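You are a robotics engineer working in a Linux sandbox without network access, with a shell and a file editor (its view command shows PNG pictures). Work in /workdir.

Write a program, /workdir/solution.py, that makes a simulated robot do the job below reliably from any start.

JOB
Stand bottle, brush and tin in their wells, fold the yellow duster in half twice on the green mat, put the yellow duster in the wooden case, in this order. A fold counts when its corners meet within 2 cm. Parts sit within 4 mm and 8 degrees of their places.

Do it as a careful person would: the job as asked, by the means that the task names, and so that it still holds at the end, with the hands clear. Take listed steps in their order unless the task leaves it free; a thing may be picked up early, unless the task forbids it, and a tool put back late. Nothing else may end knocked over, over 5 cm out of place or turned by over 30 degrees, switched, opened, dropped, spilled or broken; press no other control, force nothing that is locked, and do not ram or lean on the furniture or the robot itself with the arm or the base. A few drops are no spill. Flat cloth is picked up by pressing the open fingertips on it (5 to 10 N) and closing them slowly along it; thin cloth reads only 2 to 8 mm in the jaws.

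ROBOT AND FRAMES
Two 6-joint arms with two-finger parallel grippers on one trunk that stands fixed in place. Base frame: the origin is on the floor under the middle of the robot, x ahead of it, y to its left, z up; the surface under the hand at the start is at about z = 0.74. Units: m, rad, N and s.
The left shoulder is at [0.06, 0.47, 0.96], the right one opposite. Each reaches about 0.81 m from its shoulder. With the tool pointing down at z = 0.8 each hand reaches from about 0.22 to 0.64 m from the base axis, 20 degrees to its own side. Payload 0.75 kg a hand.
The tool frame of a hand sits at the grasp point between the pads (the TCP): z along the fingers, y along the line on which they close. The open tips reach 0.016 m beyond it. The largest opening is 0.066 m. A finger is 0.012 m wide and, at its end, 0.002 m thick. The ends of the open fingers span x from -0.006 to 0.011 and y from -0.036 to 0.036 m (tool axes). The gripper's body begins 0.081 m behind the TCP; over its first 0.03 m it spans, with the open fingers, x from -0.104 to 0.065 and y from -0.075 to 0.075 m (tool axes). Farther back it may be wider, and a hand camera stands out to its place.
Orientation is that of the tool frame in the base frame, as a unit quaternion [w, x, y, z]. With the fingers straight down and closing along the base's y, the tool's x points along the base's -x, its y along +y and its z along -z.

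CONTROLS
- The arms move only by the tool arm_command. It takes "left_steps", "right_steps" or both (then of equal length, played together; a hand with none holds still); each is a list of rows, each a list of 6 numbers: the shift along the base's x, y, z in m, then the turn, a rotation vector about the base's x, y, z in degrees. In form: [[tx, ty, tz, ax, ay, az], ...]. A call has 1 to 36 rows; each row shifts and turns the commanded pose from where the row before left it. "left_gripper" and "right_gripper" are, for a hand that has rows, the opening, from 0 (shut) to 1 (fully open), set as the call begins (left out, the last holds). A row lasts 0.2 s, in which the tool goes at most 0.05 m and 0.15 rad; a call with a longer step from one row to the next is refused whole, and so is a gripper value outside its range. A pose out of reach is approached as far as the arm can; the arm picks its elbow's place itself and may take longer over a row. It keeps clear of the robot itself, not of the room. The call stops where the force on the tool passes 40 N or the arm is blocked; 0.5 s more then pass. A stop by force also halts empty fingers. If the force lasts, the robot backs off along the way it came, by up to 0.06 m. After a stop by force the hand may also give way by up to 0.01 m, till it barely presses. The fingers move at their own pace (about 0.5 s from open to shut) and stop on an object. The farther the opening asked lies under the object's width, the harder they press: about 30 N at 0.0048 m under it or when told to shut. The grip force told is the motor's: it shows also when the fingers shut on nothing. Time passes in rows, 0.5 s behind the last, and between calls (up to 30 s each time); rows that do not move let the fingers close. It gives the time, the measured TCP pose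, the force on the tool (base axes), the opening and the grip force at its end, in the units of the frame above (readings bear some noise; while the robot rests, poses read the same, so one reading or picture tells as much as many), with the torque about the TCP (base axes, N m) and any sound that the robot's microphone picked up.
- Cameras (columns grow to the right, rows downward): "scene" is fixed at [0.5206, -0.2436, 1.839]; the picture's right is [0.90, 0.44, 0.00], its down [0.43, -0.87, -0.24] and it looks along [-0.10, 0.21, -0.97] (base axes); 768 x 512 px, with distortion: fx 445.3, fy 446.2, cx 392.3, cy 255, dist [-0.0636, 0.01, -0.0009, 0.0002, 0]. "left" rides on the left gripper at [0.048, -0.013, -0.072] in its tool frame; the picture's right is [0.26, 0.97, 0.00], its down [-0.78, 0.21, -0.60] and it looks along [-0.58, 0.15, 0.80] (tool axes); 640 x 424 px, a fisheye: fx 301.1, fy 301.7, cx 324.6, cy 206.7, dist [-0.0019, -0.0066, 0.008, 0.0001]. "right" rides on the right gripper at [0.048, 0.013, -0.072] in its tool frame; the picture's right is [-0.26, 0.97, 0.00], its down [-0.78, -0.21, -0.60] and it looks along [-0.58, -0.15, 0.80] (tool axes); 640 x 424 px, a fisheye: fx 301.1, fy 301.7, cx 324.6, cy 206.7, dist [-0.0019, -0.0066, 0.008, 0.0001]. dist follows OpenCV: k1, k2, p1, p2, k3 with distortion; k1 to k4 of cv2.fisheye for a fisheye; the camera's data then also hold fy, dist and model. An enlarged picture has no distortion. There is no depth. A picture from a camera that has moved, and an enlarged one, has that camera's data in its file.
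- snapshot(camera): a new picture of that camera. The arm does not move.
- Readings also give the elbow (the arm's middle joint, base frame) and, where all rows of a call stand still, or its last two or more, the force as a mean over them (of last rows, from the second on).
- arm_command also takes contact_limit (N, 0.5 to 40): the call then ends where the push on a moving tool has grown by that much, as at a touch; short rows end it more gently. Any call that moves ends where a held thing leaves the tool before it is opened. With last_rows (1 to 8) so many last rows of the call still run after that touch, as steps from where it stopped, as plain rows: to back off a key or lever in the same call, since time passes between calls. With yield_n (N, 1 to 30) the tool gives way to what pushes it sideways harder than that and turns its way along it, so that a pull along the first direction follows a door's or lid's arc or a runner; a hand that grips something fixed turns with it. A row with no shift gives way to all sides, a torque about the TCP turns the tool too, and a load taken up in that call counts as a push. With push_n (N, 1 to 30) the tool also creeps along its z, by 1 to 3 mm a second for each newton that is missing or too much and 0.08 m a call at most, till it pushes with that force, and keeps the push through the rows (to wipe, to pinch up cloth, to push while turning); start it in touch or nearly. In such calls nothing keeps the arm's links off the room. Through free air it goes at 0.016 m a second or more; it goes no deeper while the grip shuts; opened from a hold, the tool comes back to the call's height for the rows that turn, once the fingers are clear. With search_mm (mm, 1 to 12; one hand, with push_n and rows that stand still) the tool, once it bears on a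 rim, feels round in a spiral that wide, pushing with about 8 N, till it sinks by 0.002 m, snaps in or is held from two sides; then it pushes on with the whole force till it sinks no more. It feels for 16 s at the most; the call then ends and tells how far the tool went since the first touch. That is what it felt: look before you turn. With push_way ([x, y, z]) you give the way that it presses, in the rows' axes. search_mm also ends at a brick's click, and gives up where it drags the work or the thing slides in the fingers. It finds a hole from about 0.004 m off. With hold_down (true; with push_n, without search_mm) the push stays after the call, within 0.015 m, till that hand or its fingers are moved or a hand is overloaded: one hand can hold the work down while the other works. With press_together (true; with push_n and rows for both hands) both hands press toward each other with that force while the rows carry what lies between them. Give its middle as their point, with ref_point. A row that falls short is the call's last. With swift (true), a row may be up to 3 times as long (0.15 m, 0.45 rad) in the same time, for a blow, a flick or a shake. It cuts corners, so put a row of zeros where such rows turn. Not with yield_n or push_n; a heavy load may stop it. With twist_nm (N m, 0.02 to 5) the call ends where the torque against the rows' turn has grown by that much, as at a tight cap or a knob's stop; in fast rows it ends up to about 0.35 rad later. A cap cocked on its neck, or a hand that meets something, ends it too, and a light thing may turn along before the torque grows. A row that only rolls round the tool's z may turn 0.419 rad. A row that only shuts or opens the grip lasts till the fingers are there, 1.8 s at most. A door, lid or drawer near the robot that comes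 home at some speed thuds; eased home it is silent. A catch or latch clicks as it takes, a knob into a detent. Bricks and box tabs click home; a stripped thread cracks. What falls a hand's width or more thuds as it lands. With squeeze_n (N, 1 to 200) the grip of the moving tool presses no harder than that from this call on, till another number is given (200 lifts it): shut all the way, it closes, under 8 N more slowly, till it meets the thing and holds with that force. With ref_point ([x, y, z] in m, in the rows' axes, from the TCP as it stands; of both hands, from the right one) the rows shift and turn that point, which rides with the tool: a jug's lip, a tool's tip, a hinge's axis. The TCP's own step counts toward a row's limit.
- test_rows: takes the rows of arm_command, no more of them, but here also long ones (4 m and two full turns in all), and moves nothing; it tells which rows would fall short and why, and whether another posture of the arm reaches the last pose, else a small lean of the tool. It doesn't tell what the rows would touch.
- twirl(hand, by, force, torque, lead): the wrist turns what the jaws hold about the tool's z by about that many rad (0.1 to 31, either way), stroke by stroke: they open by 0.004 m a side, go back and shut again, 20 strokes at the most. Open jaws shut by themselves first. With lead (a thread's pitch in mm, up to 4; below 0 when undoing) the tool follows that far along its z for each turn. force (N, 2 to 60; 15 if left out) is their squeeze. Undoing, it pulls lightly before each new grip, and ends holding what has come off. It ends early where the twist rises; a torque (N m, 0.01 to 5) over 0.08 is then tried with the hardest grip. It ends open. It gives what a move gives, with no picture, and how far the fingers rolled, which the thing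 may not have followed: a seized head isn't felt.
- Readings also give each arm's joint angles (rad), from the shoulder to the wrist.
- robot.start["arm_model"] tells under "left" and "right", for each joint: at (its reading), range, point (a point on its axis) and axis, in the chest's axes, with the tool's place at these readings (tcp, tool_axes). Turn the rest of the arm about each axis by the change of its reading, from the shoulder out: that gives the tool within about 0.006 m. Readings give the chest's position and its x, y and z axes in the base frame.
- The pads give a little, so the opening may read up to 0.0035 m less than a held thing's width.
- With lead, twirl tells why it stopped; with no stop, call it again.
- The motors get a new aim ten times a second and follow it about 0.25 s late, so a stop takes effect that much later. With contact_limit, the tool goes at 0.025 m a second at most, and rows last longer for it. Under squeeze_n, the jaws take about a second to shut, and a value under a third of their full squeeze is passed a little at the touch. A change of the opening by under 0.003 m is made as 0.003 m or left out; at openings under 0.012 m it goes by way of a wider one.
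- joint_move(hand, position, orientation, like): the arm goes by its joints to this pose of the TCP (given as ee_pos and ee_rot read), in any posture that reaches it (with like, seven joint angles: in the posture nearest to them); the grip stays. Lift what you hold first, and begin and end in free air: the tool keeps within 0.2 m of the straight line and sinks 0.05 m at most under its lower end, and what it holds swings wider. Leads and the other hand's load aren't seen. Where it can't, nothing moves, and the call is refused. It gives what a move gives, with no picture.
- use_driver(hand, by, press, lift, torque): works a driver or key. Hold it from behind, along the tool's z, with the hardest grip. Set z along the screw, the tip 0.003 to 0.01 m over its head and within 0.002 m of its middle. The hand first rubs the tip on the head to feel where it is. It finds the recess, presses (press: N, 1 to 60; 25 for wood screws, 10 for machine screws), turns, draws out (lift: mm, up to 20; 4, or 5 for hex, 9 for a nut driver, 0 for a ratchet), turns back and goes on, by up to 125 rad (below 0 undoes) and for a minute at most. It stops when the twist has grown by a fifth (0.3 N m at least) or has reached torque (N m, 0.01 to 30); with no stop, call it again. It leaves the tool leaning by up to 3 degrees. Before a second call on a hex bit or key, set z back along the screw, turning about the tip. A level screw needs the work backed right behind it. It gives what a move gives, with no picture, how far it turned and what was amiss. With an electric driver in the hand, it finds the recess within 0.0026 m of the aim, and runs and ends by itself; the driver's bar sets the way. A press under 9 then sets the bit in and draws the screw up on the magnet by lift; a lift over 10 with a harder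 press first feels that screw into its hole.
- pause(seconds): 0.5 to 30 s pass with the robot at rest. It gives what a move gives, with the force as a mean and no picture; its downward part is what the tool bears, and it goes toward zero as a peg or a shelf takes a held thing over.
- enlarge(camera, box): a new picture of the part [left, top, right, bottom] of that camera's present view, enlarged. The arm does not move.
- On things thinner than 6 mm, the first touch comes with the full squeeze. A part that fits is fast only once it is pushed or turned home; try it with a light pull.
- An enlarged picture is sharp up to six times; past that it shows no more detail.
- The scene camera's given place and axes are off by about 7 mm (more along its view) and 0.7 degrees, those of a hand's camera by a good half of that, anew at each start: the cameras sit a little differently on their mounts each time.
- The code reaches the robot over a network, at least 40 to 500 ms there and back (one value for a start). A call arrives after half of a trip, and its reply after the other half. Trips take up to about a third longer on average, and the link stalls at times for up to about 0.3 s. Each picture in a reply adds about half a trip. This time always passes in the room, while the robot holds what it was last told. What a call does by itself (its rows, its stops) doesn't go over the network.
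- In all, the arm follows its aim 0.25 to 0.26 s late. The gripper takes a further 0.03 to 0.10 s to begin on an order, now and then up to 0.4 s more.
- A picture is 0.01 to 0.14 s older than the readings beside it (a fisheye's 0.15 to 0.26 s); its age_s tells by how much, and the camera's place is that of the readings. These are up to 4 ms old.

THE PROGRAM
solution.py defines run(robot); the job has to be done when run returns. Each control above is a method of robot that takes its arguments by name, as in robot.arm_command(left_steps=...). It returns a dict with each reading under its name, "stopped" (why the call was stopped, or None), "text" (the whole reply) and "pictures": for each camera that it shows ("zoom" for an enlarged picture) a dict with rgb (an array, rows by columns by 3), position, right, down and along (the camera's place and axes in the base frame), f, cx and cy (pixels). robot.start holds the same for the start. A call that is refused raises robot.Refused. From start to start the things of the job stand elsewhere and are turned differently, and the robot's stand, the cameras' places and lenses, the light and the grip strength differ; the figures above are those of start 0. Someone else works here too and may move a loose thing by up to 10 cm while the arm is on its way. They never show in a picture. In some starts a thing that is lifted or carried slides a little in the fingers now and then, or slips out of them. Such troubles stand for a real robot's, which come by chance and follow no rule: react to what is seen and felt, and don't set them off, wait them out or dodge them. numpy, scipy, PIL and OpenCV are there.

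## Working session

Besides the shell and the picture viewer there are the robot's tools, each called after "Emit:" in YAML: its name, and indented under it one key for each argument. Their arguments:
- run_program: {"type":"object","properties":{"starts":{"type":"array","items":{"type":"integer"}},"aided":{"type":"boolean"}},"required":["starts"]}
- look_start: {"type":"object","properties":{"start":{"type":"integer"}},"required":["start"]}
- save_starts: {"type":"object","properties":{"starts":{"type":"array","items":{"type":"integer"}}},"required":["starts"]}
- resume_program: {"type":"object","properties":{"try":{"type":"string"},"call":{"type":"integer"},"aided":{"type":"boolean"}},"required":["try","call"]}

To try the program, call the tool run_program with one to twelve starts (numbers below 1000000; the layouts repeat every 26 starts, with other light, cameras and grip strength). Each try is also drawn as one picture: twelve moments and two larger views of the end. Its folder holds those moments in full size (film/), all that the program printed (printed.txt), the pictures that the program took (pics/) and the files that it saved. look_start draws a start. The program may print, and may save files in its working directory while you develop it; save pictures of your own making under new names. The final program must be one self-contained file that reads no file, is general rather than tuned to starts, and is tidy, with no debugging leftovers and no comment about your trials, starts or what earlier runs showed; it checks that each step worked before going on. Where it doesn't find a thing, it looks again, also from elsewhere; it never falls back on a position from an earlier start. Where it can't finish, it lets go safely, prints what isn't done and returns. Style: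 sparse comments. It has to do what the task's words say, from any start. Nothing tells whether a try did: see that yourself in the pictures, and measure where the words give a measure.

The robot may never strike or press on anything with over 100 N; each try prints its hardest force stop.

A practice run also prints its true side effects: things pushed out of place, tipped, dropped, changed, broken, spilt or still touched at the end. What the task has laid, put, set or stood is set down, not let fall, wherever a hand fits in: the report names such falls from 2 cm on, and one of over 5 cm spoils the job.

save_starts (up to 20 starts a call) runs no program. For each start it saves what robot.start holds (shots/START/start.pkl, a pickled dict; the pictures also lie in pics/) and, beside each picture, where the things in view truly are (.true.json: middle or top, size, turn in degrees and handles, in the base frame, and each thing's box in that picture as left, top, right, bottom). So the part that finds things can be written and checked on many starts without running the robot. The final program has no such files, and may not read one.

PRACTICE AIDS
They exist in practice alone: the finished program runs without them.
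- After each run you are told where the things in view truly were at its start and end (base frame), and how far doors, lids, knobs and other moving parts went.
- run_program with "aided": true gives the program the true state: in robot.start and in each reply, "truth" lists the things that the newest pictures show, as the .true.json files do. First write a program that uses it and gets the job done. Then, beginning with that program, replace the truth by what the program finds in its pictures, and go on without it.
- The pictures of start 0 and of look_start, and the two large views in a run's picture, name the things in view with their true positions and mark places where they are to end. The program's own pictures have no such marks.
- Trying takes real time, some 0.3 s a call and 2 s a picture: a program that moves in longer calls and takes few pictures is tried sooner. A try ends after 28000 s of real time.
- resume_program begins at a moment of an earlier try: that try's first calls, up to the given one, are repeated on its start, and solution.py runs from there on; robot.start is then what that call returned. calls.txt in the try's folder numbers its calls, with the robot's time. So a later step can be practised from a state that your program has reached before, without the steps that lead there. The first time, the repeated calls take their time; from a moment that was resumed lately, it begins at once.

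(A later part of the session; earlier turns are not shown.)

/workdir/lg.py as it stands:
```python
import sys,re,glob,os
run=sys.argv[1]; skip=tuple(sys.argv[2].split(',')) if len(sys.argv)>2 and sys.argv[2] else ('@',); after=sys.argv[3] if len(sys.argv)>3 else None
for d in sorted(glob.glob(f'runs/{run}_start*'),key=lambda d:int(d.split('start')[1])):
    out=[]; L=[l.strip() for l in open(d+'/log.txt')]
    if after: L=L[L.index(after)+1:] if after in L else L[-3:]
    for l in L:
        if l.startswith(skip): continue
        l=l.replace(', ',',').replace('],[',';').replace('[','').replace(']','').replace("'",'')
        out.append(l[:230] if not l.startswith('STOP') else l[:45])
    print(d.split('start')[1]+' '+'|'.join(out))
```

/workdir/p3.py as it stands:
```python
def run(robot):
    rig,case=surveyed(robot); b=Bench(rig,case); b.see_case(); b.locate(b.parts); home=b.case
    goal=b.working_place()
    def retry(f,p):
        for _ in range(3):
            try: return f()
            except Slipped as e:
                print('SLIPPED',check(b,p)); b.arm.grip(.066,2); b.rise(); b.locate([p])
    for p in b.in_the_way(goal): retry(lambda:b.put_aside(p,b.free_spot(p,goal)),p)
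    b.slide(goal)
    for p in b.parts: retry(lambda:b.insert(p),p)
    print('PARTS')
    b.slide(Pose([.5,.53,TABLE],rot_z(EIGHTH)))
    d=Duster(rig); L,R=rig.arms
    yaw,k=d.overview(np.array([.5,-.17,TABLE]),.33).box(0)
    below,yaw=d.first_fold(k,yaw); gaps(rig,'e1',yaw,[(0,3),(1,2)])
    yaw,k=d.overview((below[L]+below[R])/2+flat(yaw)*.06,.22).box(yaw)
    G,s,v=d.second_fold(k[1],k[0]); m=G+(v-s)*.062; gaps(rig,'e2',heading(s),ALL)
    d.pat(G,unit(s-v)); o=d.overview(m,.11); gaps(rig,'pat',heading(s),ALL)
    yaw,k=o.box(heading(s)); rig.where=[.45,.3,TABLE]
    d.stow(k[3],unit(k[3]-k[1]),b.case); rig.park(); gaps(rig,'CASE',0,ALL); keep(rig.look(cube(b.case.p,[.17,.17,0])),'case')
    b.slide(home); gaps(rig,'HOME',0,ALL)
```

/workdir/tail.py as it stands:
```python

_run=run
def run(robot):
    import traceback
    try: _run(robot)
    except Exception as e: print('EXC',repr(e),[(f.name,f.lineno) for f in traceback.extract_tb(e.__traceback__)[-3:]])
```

Emit:
run_program:
  starts: [2,3,10,22]
  aided: true

```text
start 2: the program ran to its end; ended at 161 s after 115 calls; force stops 0; side effects: none; picture: runs/052_start2/film.png
truly, at the start (base frame, m): fluid bottle middle [0.62, 0.411, 0.782], turned -1.0 degrees; record brush middle [0.516, 0.405, 0.759], turned -2.0 degrees; putty tin middle [0.314, 0.382, 0.757], turned -145.0 degrees; yellow duster middle [0.555, -0.097, 0.74], its own corners [[0.384, 0.004, 0.741], [0.474, -0.271, 0.741], [0.717, -0.196, 0.741], [0.627, 0.078, 0.743]], 100% lying open; green mat top [0.435, 0.07, 0.74], turned 90.0 degrees; wooden case top [0.496, 0.21, 0.745], turned -90.0 degrees
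truly, at the end (base frame, m): fluid bottle middle [0.512, 0.646, 0.787], turned 85.0 degrees; record brush middle [0.559, 0.594, 0.764], turned -48.0 degrees; putty tin middle [0.61, 0.538, 0.762], turned -135.0 degrees; yellow duster middle [0.555, -0.097, 0.74], its own corners [[0.384, 0.004, 0.741], [0.474, -0.271, 0.741], [0.717, -0.196, 0.741], [0.627, 0.078, 0.743]], 100% lying open; green mat top [0.435, 0.07, 0.74], turned 90.0 degrees; wooden case top [0.466, 0.507, 0.745], turned -48.0 degrees; switch spacer middle [0.475, -0.632, 0.807], turned -90.0 degrees; green wafer middle [0.475, -0.6, 0.795], turned -90.0 degrees; switch spacer middle [0.475, -0.568, 0.807], turned -90.0 degrees; switch spacer middle [0.475, -0.568, 0.783], turned -90.0 degrees; selector base middle [0.475, -0.6, 0.8], turned -90.0 degrees; new wafer middle [0.45, -0.795, 0.765], turned -90.0 degrees; wooden case middle [0.488, 0.526, 0.755], turned -48.0 degrees; scale plate middle [0.545, -0.795, 0.764], turned -90.0 degrees; parking board middle [0.55, -0.795, 0.751], turned -90.0 degrees; scrap tray middle [0.49, -0.4, 0.752], turned -90.0 degrees

start 3: the program ran to its end; ended at 204 s after 134 calls; force stops 0; side effects: none; picture: runs/052_start3/film.png
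truly, at the start (base frame, m): fluid bottle middle [0.598, 0.371, 0.782], turned 158.0 degrees; record brush middle [0.685, 0.352, 0.759], turned 141.0 degrees; putty tin middle [0.308, 0.308, 0.757], turned 151.0 degrees; yellow duster middle [0.498, -0.175, 0.74], its own corners [[0.372, -0.02, 0.741], [0.362, -0.309, 0.741], [0.615, -0.323, 0.741], [0.625, -0.035, 0.743]], 100% lying open; green mat top [0.435, 0.02, 0.74], turned 90.0 degrees; wooden case top [0.496, 0.16, 0.745], turned -90.0 degrees
truly, at the end (base frame, m): fluid bottle middle [0.515, 0.644, 0.787], turned -103.0 degrees; record brush middle [0.562, 0.59, 0.764], turned -49.0 degrees; putty tin middle [0.61, 0.533, 0.762], turned 178.0 degrees; yellow duster middle [0.498, -0.175, 0.74], its own corners [[0.372, -0.02, 0.741], [0.362, -0.309, 0.741], [0.615, -0.323, 0.741], [0.625, -0.035, 0.743]], 100% lying open; green mat top [0.435, 0.02, 0.74], turned 90.0 degrees; wooden case top [0.466, 0.505, 0.745], turned -49.0 degrees; switch spacer middle [0.475, -0.682, 0.807], turned -90.0 degrees; switch spacer middle [0.475, -0.618, 0.807], turned -90.0 degrees; green wafer middle [0.475, -0.65, 0.795], turned -90.0 degrees; switch spacer middle [0.475, -0.618, 0.783], turned -90.0 degrees; selector base middle [0.475, -0.65, 0.8], turned -90.0 degrees; new wafer middle [0.45, -0.845, 0.765], turned -90.0 degrees; wooden case middle [0.488, 0.524, 0.755], turned -49.0 degrees; scrap tray middle [0.49, -0.45, 0.752], turned -90.0 degrees; scale plate middle [0.545, -0.845, 0.764], turned -90.0 degrees; parking board middle [0.55, -0.845, 0.751], turned -90.0 degrees

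start 10: the program ran to its end; ended at 185 s after 122 calls; force stops 0; side effects: none; picture: runs/052_start10/film.png
truly, at the start (base frame, m): fluid bottle middle [0.644, 0.43, 0.782], turned 54.0 degrees; record brush middle [0.479, 0.422, 0.759], turned 15.0 degrees; putty tin middle [0.575, 0.385, 0.757], turned -39.0 degrees; yellow duster middle [0.55, -0.104, 0.74], its own corners [[0.44, 0.063, 0.741], [0.401, -0.224, 0.741], [0.651, -0.264, 0.741], [0.691, 0.022, 0.743]], 100% lying open; green mat top [0.435, 0.07, 0.74], turned 90.0 degrees; wooden case top [0.496, 0.21, 0.745], turned -90.0 degrees; wooden case middle [0.525, 0.21, 0.755], turned -90.0 degrees
truly, at the end (base frame, m): fluid bottle middle [0.531, 0.62, 0.787], turned 27.0 degrees; record brush middle [0.568, 0.56, 0.764], turned -58.0 degrees; putty tin middle [0.608, 0.496, 0.762], turned 39.0 degrees; yellow duster middle [0.55, -0.104, 0.74], its own corners [[0.44, 0.063, 0.741], [0.401, -0.224, 0.741], [0.651, -0.264, 0.741], [0.691, 0.022, 0.743]], 100% lying open; green mat top [0.435, 0.07, 0.74], turned 90.0 degrees; wooden case top [0.461, 0.49, 0.745], turned -58.0 degrees; switch spacer middle [0.475, -0.632, 0.807], turned -90.0 degrees; green wafer middle [0.475, -0.6, 0.795], turned -90.0 degrees; switch spacer middle [0.475, -0.568, 0.807], turned -90.0 degrees; switch spacer middle [0.475, -0.568, 0.783], turned -90.0 degrees; new wafer middle [0.45, -0.795, 0.765], turned -90.0 degrees; selector base middle [0.475, -0.6, 0.8], turned -90.0 degrees; wooden case middle [0.485, 0.505, 0.755], turned -58.0 degrees; scale plate middle [0.545, -0.795, 0.764], turned -90.0 degrees; parking board middle [0.55, -0.795, 0.751], turned -90.0 degrees

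start 22: the program ran to its end; ended at 178 s after 124 calls; force stops 0; side effects: none; picture: runs/052_start22/film.png
truly, at the start (base frame, m): fluid bottle middle [0.701, 0.239, 0.782], turned -169.0 degrees; record brush middle [0.372, 0.361, 0.759], turned 133.0 degrees; putty tin middle [0.455, 0.34, 0.757], turned 44.0 degrees; yellow duster middle [0.549, -0.145, 0.74], its own corners [[0.435, 0.018, 0.741], [0.403, -0.27, 0.741], [0.655, -0.303, 0.741], [0.686, -0.015, 0.743]], 100% lying open; green mat top [0.435, 0.02, 0.74], turned 90.0 degrees; wooden case top [0.496, 0.16, 0.745], turned -90.0 degrees; wooden case middle [0.525, 0.16, 0.755], turned -90.0 degrees
truly, at the end (base frame, m): fluid bottle middle [0.528, 0.642, 0.787], turned 113.0 degrees; record brush middle [0.575, 0.589, 0.764], turned 131.0 degrees; putty tin middle [0.624, 0.532, 0.762], turned 55.0 degrees; yellow duster middle [0.549, -0.145, 0.74], its own corners [[0.435, 0.018, 0.741], [0.403, -0.27, 0.741], [0.655, -0.303, 0.741], [0.686, -0.015, 0.743]], 100% lying open; green mat top [0.435, 0.02, 0.74], turned 90.0 degrees; wooden case top [0.48, 0.503, 0.745], turned -49.0 degrees; switch spacer middle [0.475, -0.682, 0.807], turned -90.0 degrees; switch spacer middle [0.475, -0.618, 0.807], turned -90.0 degrees; green wafer middle [0.475, -0.65, 0.795], turned -90.0 degrees; switch spacer middle [0.475, -0.618, 0.783], turned -90.0 degrees; selector base middle [0.475, -0.65, 0.8], turned -90.0 degrees; new wafer middle [0.45, -0.845, 0.765], turned -90.0 degrees; wooden case middle [0.502, 0.522, 0.755], turned -49.0 degrees; scrap tray middle [0.49, -0.45, 0.752], turned -90.0 degrees; scale plate middle [0.545, -0.845, 0.764], turned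 -90.0 degrees; parking board middle [0.55, -0.845, 0.751], turned -90.0 degrees
```

```bash
cd /workdir; python3 lg.py 052 '' PARTS
```

```text
2 wall 0.74 -3,-3,-1 11,102|case 0.17 13,-31 42.4|case 0.00 0,0 0.1|case 0.00 0,0 0.1|EXC Trouble(the case is not in sight) (run,1664),(slide,1583),(see_case,1303)
3 wall 0.69 -2,-1,1 11,102|case 0.27 38,-11 41.0|case 0.00 0,0 -0.9|case 0.00 0,0 -0.9|EXC Trouble(the case is not in sight) (run,1664),(slide,1583),(see_case,1303)
10 wall 0.69 0,-3,0 11,102|case 0.38 26,-16 33.0|case 0.00 0,0 0.0|case 0.00 0,0 0.0|EXC Trouble(the case is not in sight) (run,1664),(slide,1583),(see_case,1303)
22 wall 0.71 -1,-5,0 27,102|case 0.00 0,0 45.0|case 0.00 0,0 0.7|case 0.00 0,0 0.7|EXC Trouble(the case is not in sight) (run,1664),(slide,1583),(see_case,1303)
```

```bash
cd /workdir && ls && wc -l src/*.py dev.py p3.py tail.py && cat mk.sh && cat src/a_geom.py src/b_arm.py
```

```text
__pycache__
base.py
cache
cache.sh
crop.py
dev.py
e27.py
e28.py
e29.py
e30.py
e31.py
film.py
kin.py
layouts.pkl
lg.py
lib0.py
mk.sh
mont.py
old
p1.py
p2.py
p3.py
pics
r1.py
runs
shots
show.py
solution.py
sp.py
src
start0
t1.py
t10.py
t11.py
t12.py
t13.py
t14.py
t2.py
t3.py
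t4.py
t5.py
t6.py
t7.py
t8.py
t9.py
tail.py
v
zm.sh
  175 src/a_geom.py
  245 src/b_arm.py
  273 src/c_fit.py
  155 src/d_survey.py
  140 src/e_parts.py
  268 src/f_cloth.py
  327 src/g_wells.py
   68 dev.py
   22 p3.py
    6 tail.py
 1679 total
#!/bin/bash
cd /workdir; cat src/[a-y]_*.py dev.py "$@" tail.py > solution.py; python3 -m py_compile solution.py
import cv2
import numpy as np
from scipy.optimize import least_squares
from scipy.spatial.transform import Rotation

TABLE = 0.74
UP = np.array([0.0, 0.0, 1.0])
SHOULDER = {"left": np.array([0.06, 0.47, 0.96]), "right": np.array([0.06, -0.47, 0.96])}
UPPER_ARM, ELBOW_KINK = np.hypot(0.3, 0.06), np.arctan2(0.06, 0.3)
FOREARM, HAND = 0.3, 0.1997


class Trouble(Exception):
    """A step that could not be done."""


# ---------------------------------------------------------------- geometry

def unit(v):
    return v / (np.linalg.norm(v, axis=-1, keepdims=True) + 1e-12)


def norm(v):
    return np.linalg.norm(v, axis=-1)


def rot(v):
    return cv2.Rodrigues(np.asarray(v, float))[0]


def rotvec(R):
    return Rotation.from_matrix(R).as_rotvec()


def rot_y(a):
    c, s = np.cos(a), np.sin(a)
    return np.array([[c, 0, s], [0, 1, 0], [-s, 0, c]])


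def rot_z(a):
    c, s = np.cos(a), np.sin(a)
    return np.array([[c, -s, 0], [s, c, 0], [0, 0, 1]])


def wrap(a, period=2 * np.pi):
    return (a + period / 2) % period - period / 2


def heading(v):
    return np.arctan2(v[1], v[0])


def flat(a):
    return np.array([np.cos(a), np.sin(a), 0.0])


def at_height(p, z):
    return np.array([p[0], p[1], z])


class Pose:
    def __init__(self, p=(0, 0, 0), R=np.eye(3)):
        self.p, self.R = np.array(p, float), np.array(R, float)

    def __matmul__(self, other):
        if isinstance(other, Pose):
            return Pose(self.p + self.R @ other.p, self.R @ other.R)
        return np.asarray(other, float) @ self.R.T + self.p

    def __add__(self, shift):
        return Pose(self.p + shift, self.R)

    def __sub__(self, shift):
        return Pose(self.p - shift, self.R)

    def inv(self):
        return Pose(-self.R.T @ self.p, self.R.T)

    def nudged(self, x):
        return Pose(self.p + x[:3], rot(x[3:6]) @ self.R)

    def gap(self, other):
        return np.r_[other.p - self.p, rotvec(other.R @ self.R.T)]

    def toward(self, other, t):
        return self.nudged(self.gap(other) * t)

    @property
    def yaw(self):
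        return heading(self.R[:, 0])

    @property
    def lean(self):
        return np.arccos(np.clip(self.R[2, 2], -1, 1))


def tool_axes(yaw, tilt=0.0):
    """Fingers closing level and across the heading yaw, leaning toward it by tilt."""
    return rot_z(yaw) @ rot_y(-tilt) @ np.diag([-1.0, 1.0, -1.0])


def forward(side, q):
    R = rot_z(q[0])
    p = SHOULDER[side] + R @ rot_y(q[1]) @ [0.06, 0, 0.3]
    R = R @ rot_y(q[1] + q[2])
    p = p + R[:, 2] * FOREARM
    R = R @ rot_z(q[3]) @ rot_y(q[4]) @ rot_z(q[5])
    return Pose(p + R[:, 2] * HAND, R)


def inverse(side, pose):
    """Joint angles for a pose; out of reach, those of the stretched arm."""
    w = pose.p - pose.R[:, 2] * HAND - SHOULDER[side]
    waist, r = heading(w), np.hypot(w[0], w[1])
    bend = np.arccos(np.clip((w @ w - UPPER_ARM ** 2 - FOREARM ** 2) / (2 * UPPER_ARM * FOREARM), -1, 1))
    lift = np.arctan2(r, w[2]) - np.arctan2(FOREARM * np.sin(bend), UPPER_ARM + FOREARM * np.cos(bend))
    M = (rot_z(waist) @ rot_y(lift + bend)).T @ pose.R
    return np.array([waist, lift - ELBOW_KINK, bend + ELBOW_KINK, np.arctan2(M[1, 2], M[0, 2]),
                     np.arccos(np.clip(M[2, 2], -1, 1)), np.arctan2(M[2, 1], -M[2, 0])])


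class Picture:
    def __init__(self, data):
        self.rgb = np.asarray(data["rgb"])
        u, _, v = np.linalg.svd(np.array([data["right"], data["down"], data["along"]], float).T)
        self.told = self.pose = Pose(data["position"], u @ v)
        self.focal = np.array([data["f"], data.get("fy", data["f"])], float)
        self.middle = np.array([data["cx"], data["cy"]], float)
        self.model = data.get("model")
        self.dist = np.array(data.get("dist", np.zeros(5)), float)
        self.size = np.array(self.rgb.shape[1::-1])
        self.hidden = np.zeros(self.rgb.shape[:2], np.uint8)

    def project(self, points, pose=None):
        pose = pose or self.pose
        c = (np.asarray(points, float) - pose.p) @ pose.R
        xy, z = c[..., :2], c[..., 2:]
        if self.model == "fisheye":
            r = norm(xy)[..., None] + 1e-12
            t = np.arctan2(r, z)
            xy = xy / r * t * (1 + np.polyval(np.r_[self.dist[3::-1], 0], t * t))
        else:
            xy = xy / np.maximum(z, 1e-3)
            if self.dist.any():
                k1, k2, p1, p2, k3 = self.dist
                r2 = (xy ** 2).sum(-1, keepdims=True)
                skew = 2 * xy * (xy @ [p2, p1])[..., None] + r2 * [p2, p1]
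                xy = xy * (1 + np.polyval([k3, k2, k1, 0], np.minimum(r2, 1.5))) + skew
        return xy * self.focal + self.middle

    def rays(self, pixels):
        pixels = np.asarray(pixels, float)
        q = ((pixels - self.middle) / self.focal).reshape(-1, 1, 2)
        if self.model == "fisheye":
            q = cv2.fisheye.undistortPoints(q, np.eye(3), self.dist[:4])
        elif self.dist.any():
            q = cv2.undistortPoints(q, np.eye(3), self.dist)
        d = np.c_[q.reshape(-1, 2), np.ones(len(q))] @ self.pose.R.T
        return unit(d).reshape(pixels.shape[:-1] + (3,))

    def on_plane(self, pixels, z):
        d = self.rays(pixels)
        return self.pose.p + d * (z - self.pose.p[2]) / np.minimum(d[..., 2:], -1e-3)

    def holds(self, pixels, margin=0):
        inside = ((pixels >= margin) & (pixels <= self.size - 1 - margin)).all(-1)
        if self.model == "fisheye":
            inside &= norm(pixels - self.middle) < 315 - margin
        return inside

    def box(self, points, margin=0):
        uv = self.project(points)
        low = np.clip(uv.min(0) - margin, 0, self.size - 24)
        high = np.clip(uv.max(0) + margin, low + 24, self.size)
        return [int(v) for v in np.r_[low, high]]


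# ---------------------------------------------------------------- arms

JOINT_PLAY = np.array([0.5, 0.5, 1.0, 2.0, 2.0, 3.0]) / 1e3
FULL_OPEN = 0.066


def friction_leads(q):
    """How far the command has to lead joints that turn back, and joints that turn ahead."""
    wrist = UPPER_ARM * np.sin(q[1] + ELBOW_KINK) + FOREARM * np.sin(q[1] + q[2])
    hand = HAND * (np.sin(q[1] + q[2]) * np.cos(q[4]) + np.cos(q[1] + q[2]) * np.sin(q[4]) * np.cos(q[3]))
    return np.array([[-2.0, -3 - 74 * wrist - 23 * hand, -14.0, -3.0, -3.5, -3.5],
                     [1.5, 9 - 26 * wrist - 25 * hand, -1.0, 3.0, 3.5, 3.0]]) / 1e3


def slack(q):
    """How far a posture is from the stretched arm, the straight wrist and the joints' ends (rad)."""
    return min(q[2] - 0.45, 2.95 - q[2], q[4] - 0.28, 2.15 - q[4], 2.9 - abs(q[3]), 2.9 - abs(q[5]), 1.25 - q[1])


def tip_offset(R, width=0.0):
    """From the TCP to the middle of the fingertips, at the height of their lowest corner."""
    tips = np.array([[x, y * width / 2, 0.016] for x in (-0.0015, 0.0085) for y in (-1, 1)]) @ R.T
    return at_height(tips.mean(0), tips[:, 2].min())


def on_tips(point, R, width=0.0):
    return Pose(point - tip_offset(R, width), R)


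class Arm:
    """One arm. Poses and joint angles are the true ones: the readings corrected by the surveyed offsets."""

    def __init__(self, rig, side):
        self.rig, self.side = rig, side
        self.sign = 1 if side == "left" else -1
        self.offsets, self.mount_error = np.zeros(6), np.zeros(6)
        self.mount = self.read.inv() @ Picture(rig.state["pictures"][side]).told
        self.way, self.learned = np.zeros(6), np.zeros((2, 6))
        self.command, self.q, self.rests = self.read, self.joints, 0

    def reading(self, name):
        return self.rig.state[f"{self.side}_{name}"]

    @property
    def read(self):
        w, x, y, z = self.reading("ee_rot")
        return Pose(self.reading("ee_pos"), Rotation.from_quat([x, y, z, w]).as_matrix())

    @property
    def joints(self):
        return inverse(self.side, self.read) + self.offsets

    @property
    def pose(self):
        return forward(self.side, self.joints)

    @property
    def aim(self):
        return forward(self.side, self.q)

    @property
    def width(self):
        return self.reading("grip_width")

    @property
    def tip(self):
        pose = self.pose
        return pose.p + tip_offset(pose.R, self.width)

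    @property
    def camera(self):
        return self.mount.nudged(self.mount_error)

    def rebase(self, learn=True):
        """Take up the path from where the arm has got to; a free arm also shows its friction."""
        self.q = self.joints
        back, ahead = friction_leads(self.q)
        if learn and np.abs(self.way[1:3]).min() == 1:
            self.rests += 1
            due = forward(self.side, self.q - self.offsets + back + (ahead - back) * (self.way + 1) / 2)
            self.command = self.command.toward(due, 1 / self.rests)
        lead = inverse(self.side, self.command) + self.offsets - self.q
        back, ahead = np.array([back, ahead]) + self.learned
        way = 2 * (lead - back) / np.maximum(ahead - back, 1e-3) - 1
        if learn:
            way = np.where(np.abs(self.way) == 1, self.way * 2, way)
            self.learned += [(way < -1) * (lead - back), (way > 1) * (lead - ahead)]
            wider, most = self.learned[1] - self.learned[0], 0.4 * np.diff(friction_leads(self.q), axis=0)[0]
            excess = wider - np.clip(wider, -most, most)
            self.learned += [excess * (way >= 0), -excess * (way < 0)]
        self.way = np.clip(way, -1, 1)

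    def resync(self):
        self.command, self.rests = self.read, 1
        self.learned[:] = 0
        self.rebase(learn=False)

    def commands(self, path):
        out = []
        for q in path:
            self.way = np.clip(self.way + (q - self.q) / JOINT_PLAY, -1, 1)
            self.q = q
            back, ahead = friction_leads(q) + self.learned
            out.append(forward(self.side, q - self.offsets + back + (ahead - back) * (self.way + 1) / 2))
        return out

    def reach(self, point, R, width=0.0, quiet=False):
        """A pose with the fingertips at the point, leaning away from R only as far as the reach demands."""
        axis = np.cross(UP, flat(heading(SHOULDER[self.side] - point)))
        best, most = None, -np.inf
        for lean in sorted(np.arange(-0.4, 0.85, 0.025), key=abs):
            pose = on_tips(point, rot(axis * lean) @ R, width)
            room = slack(inverse(self.side, pose))
            if room > 0.12:
                return pose
            if room > most:
                best, most = pose, room
        quiet or print('out of reach', self.side, point, most)  #dev
        return best

    def swing(self, pose, step=0.04):
        """Joint path straight through joint space."""
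        goal = inverse(self.side, pose)
        fine = [forward(self.side, q) for q in np.linspace(self.q, goal, 9)]
        gaps = np.array([a.gap(b) for a, b in zip(fine, fine[1:])])
        n = int(8 * max(norm(gaps[:, :3]).max() / step, norm(gaps[:, 3:]).max() / min(0.13, 4 * step))) + 1
        return list(np.linspace(self.q, goal, n + 1)[1:])

    def follow(self, poses, step=0.04, **options):
        return self.rig.move({self: poses}, step, **options)

    def grip(self, width, rows=1, **options):
        return self.rig.play({self: [self.q] * rows}, grips={self: width}, **options)

    def look(self):
        pic = Picture(self.rig.robot.snapshot(camera=self.side)["pictures"][self.side])
        pic.q = inverse(self.side, pic.told @ self.mount.inv())
        pic.tool = forward(self.side, pic.q + self.offsets)
        pic.pose = pic.tool @ self.camera
        pic.hidden = finger_mask(pic, self.width)
        return pic


class Rig:
    def __init__(self, robot):
        self.robot, self.state = robot, robot.start
        self.left, self.right = self.arms = Arm(self, "left"), Arm(self, "right")
        self.overview = Picture(robot.start["pictures"]["scene"])

    def send(self, rows, grips=None, **options):
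        """Run rows of [shift, turn]; returns why they were stopped, or None."""
        options.update({arm.side + "_gripper": float(np.clip(w / FULL_OPEN, 0, 1)) for arm, w in (grips or {}).items()})
        steps = {arm.side + "_steps": [[round(float(v), 7) for v in np.r_[g[:3], np.degrees(g[3:])]] for g in gaps]
                 for arm, gaps in rows.items()}
        for i in range(0, len(next(iter(rows.values()))), 36):
            self.state = self.robot.arm_command(**{name: r[i:i + 36] for name, r in steps.items()}, **options)
            if self.state["stopped"]:
                print('STOP', self.state["stopped"][11:90])  #dev
                for arm in rows:
                    arm.resync()
                return self.state["stopped"]
        return None

    def play(self, paths, rest=0, holding=False, **options):
        """Run joint paths side by side. Unless something is held, go on where a thing leaves the fingers."""
        n = max(len(path) for path in paths.values()) + rest
        paths = {arm: path + path[-1:] * (n - len(path)) for arm, path in paths.items()}
        for _ in range(3):
            rows = {arm: [] for arm in paths}
            for poses in zip(*[arm.commands(path) for arm, path in paths.items()]):
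                gaps = [arm.command.gap(pose) for arm, pose in zip(paths, poses)]
                parts = int(max(max(norm(g[:3]) / 0.049, norm(g[3:]) / 0.147) for g in gaps)) + 1
                for arm, pose, gap in zip(paths, poses, gaps):
                    rows[arm] += [gap / parts] * parts
                    arm.command = pose
            stop = self.send(rows, **options)
            if not stop or holding or "left the tool" not in stop:
                break
            done = sum(norm(np.array(path) - arm.q) for arm, path in paths.items()).argmin()
            paths = {arm: path[done:] for arm, path in paths.items()}
        return stop

    def move(self, routes, step=0.03, free=True, **options):
        """Straight lines through the poses, the arms keeping in step."""
        if free:
            for arm in routes:
                arm.rebase()
        paths, last = {arm: [] for arm in routes}, [arm.aim for arm in routes]
        for poses in zip(*routes.values()):
            gaps = [a.gap(b) for a, b in zip(last, poses)]
            n = int(max(max(norm(g[:3]) / step, norm(g[3:]) / 0.1) for g in gaps)) + 1
            for arm, start, gap in zip(routes, last, gaps):
                paths[arm] += [inverse(arm.side, start.nudged(gap * (i + 1) / n)) for i in range(n)]
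            last = poses
        return self.play(paths, **options)

    def nudge(self, gaps, n=2, rest=1, **options):
        """Shift and turn the commands as they stand, keeping the press of arms that are in touch."""
        gaps = {arm: np.r_[gap, np.zeros(6 - len(gap))] for arm, gap in gaps.items()}
        n = max(n, int(max(max(norm(g[:3]) / 0.04, norm(g[3:]) / 0.12) for g in gaps.values())) + 1)
        for arm, gap in gaps.items():
            arm.command, arm.q = arm.command.nudged(gap), inverse(arm.side, arm.aim.nudged(gap))
        return self.send({arm: [gap / n] * n + [0 * gap] * rest for arm, gap in gaps.items()}, **options)

    def settle(self, goals, within=0.002, tries=2, **options):
        for _ in range(tries):
            if max(norm(arm.pose.p - pose.p) for arm, pose in goals.items()) > within:
                self.move({arm: [pose] for arm, pose in goals.items()}, 0.008, **options)

    def land(self, goals, depth, grips=None):
        """Set the fingertips down at the goals and press by aiming that much deeper."""
        self.move({arm: [pose + UP * 0.035, pose + UP * 0.014] for arm, pose in goals.items()}, grips=grips)
        self.move({arm: [pose + UP * 0.012, pose + UP * 0.004] for arm, pose in goals.items()}, 0.004)
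        for arm in goals:
            arm.rebase()
        self.nudge({arm: arm.pose.gap(pose - UP * depth) for arm, pose in goals.items()}, 3, 2)

    def lift(self, arms, height, **options):
        for arm in arms:
            arm.q = arm.joints
        self.move({arm: [arm.aim + UP * 0.004, arm.aim + UP * 0.012] for arm in arms}, 0.006, False, **options)
        return self.move({arm: [arm.aim + UP * (height - 0.012)] for arm in arms}, 0.02, False, **options)

    def travel(self, goals, step=0.04, **options):
        for arm in goals:
            arm.rebase()
        return self.play({arm: arm.swing(pose, step) for arm, pose in goals.items()}, **options)

    def aside(self, *arms):
        return self.travel({a: Pose([0.3, a.sign * 0.5, 0.98], tool_axes(-a.sign * 0.3)) for a in arms or self.arms})

    def park(self, *arms, **options):
        return self.travel({a: Pose([0.24, a.sign * 0.66, 1.0], tool_axes(a.sign * 0.3)) for a in arms or self.arms},
                           **options)

    def look(self, points=None):
        """A picture from the scene camera, enlarged on the points if there are any."""
        if points is None:
            pic = Picture(self.robot.snapshot(camera="scene")["pictures"]["scene"])
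        else:
            pic = Picture(self.robot.enlarge(camera="scene", box=self.overview.box(points, 3))["pictures"]["zoom"])
        pic.pose = self.overview.pose
        return pic
```

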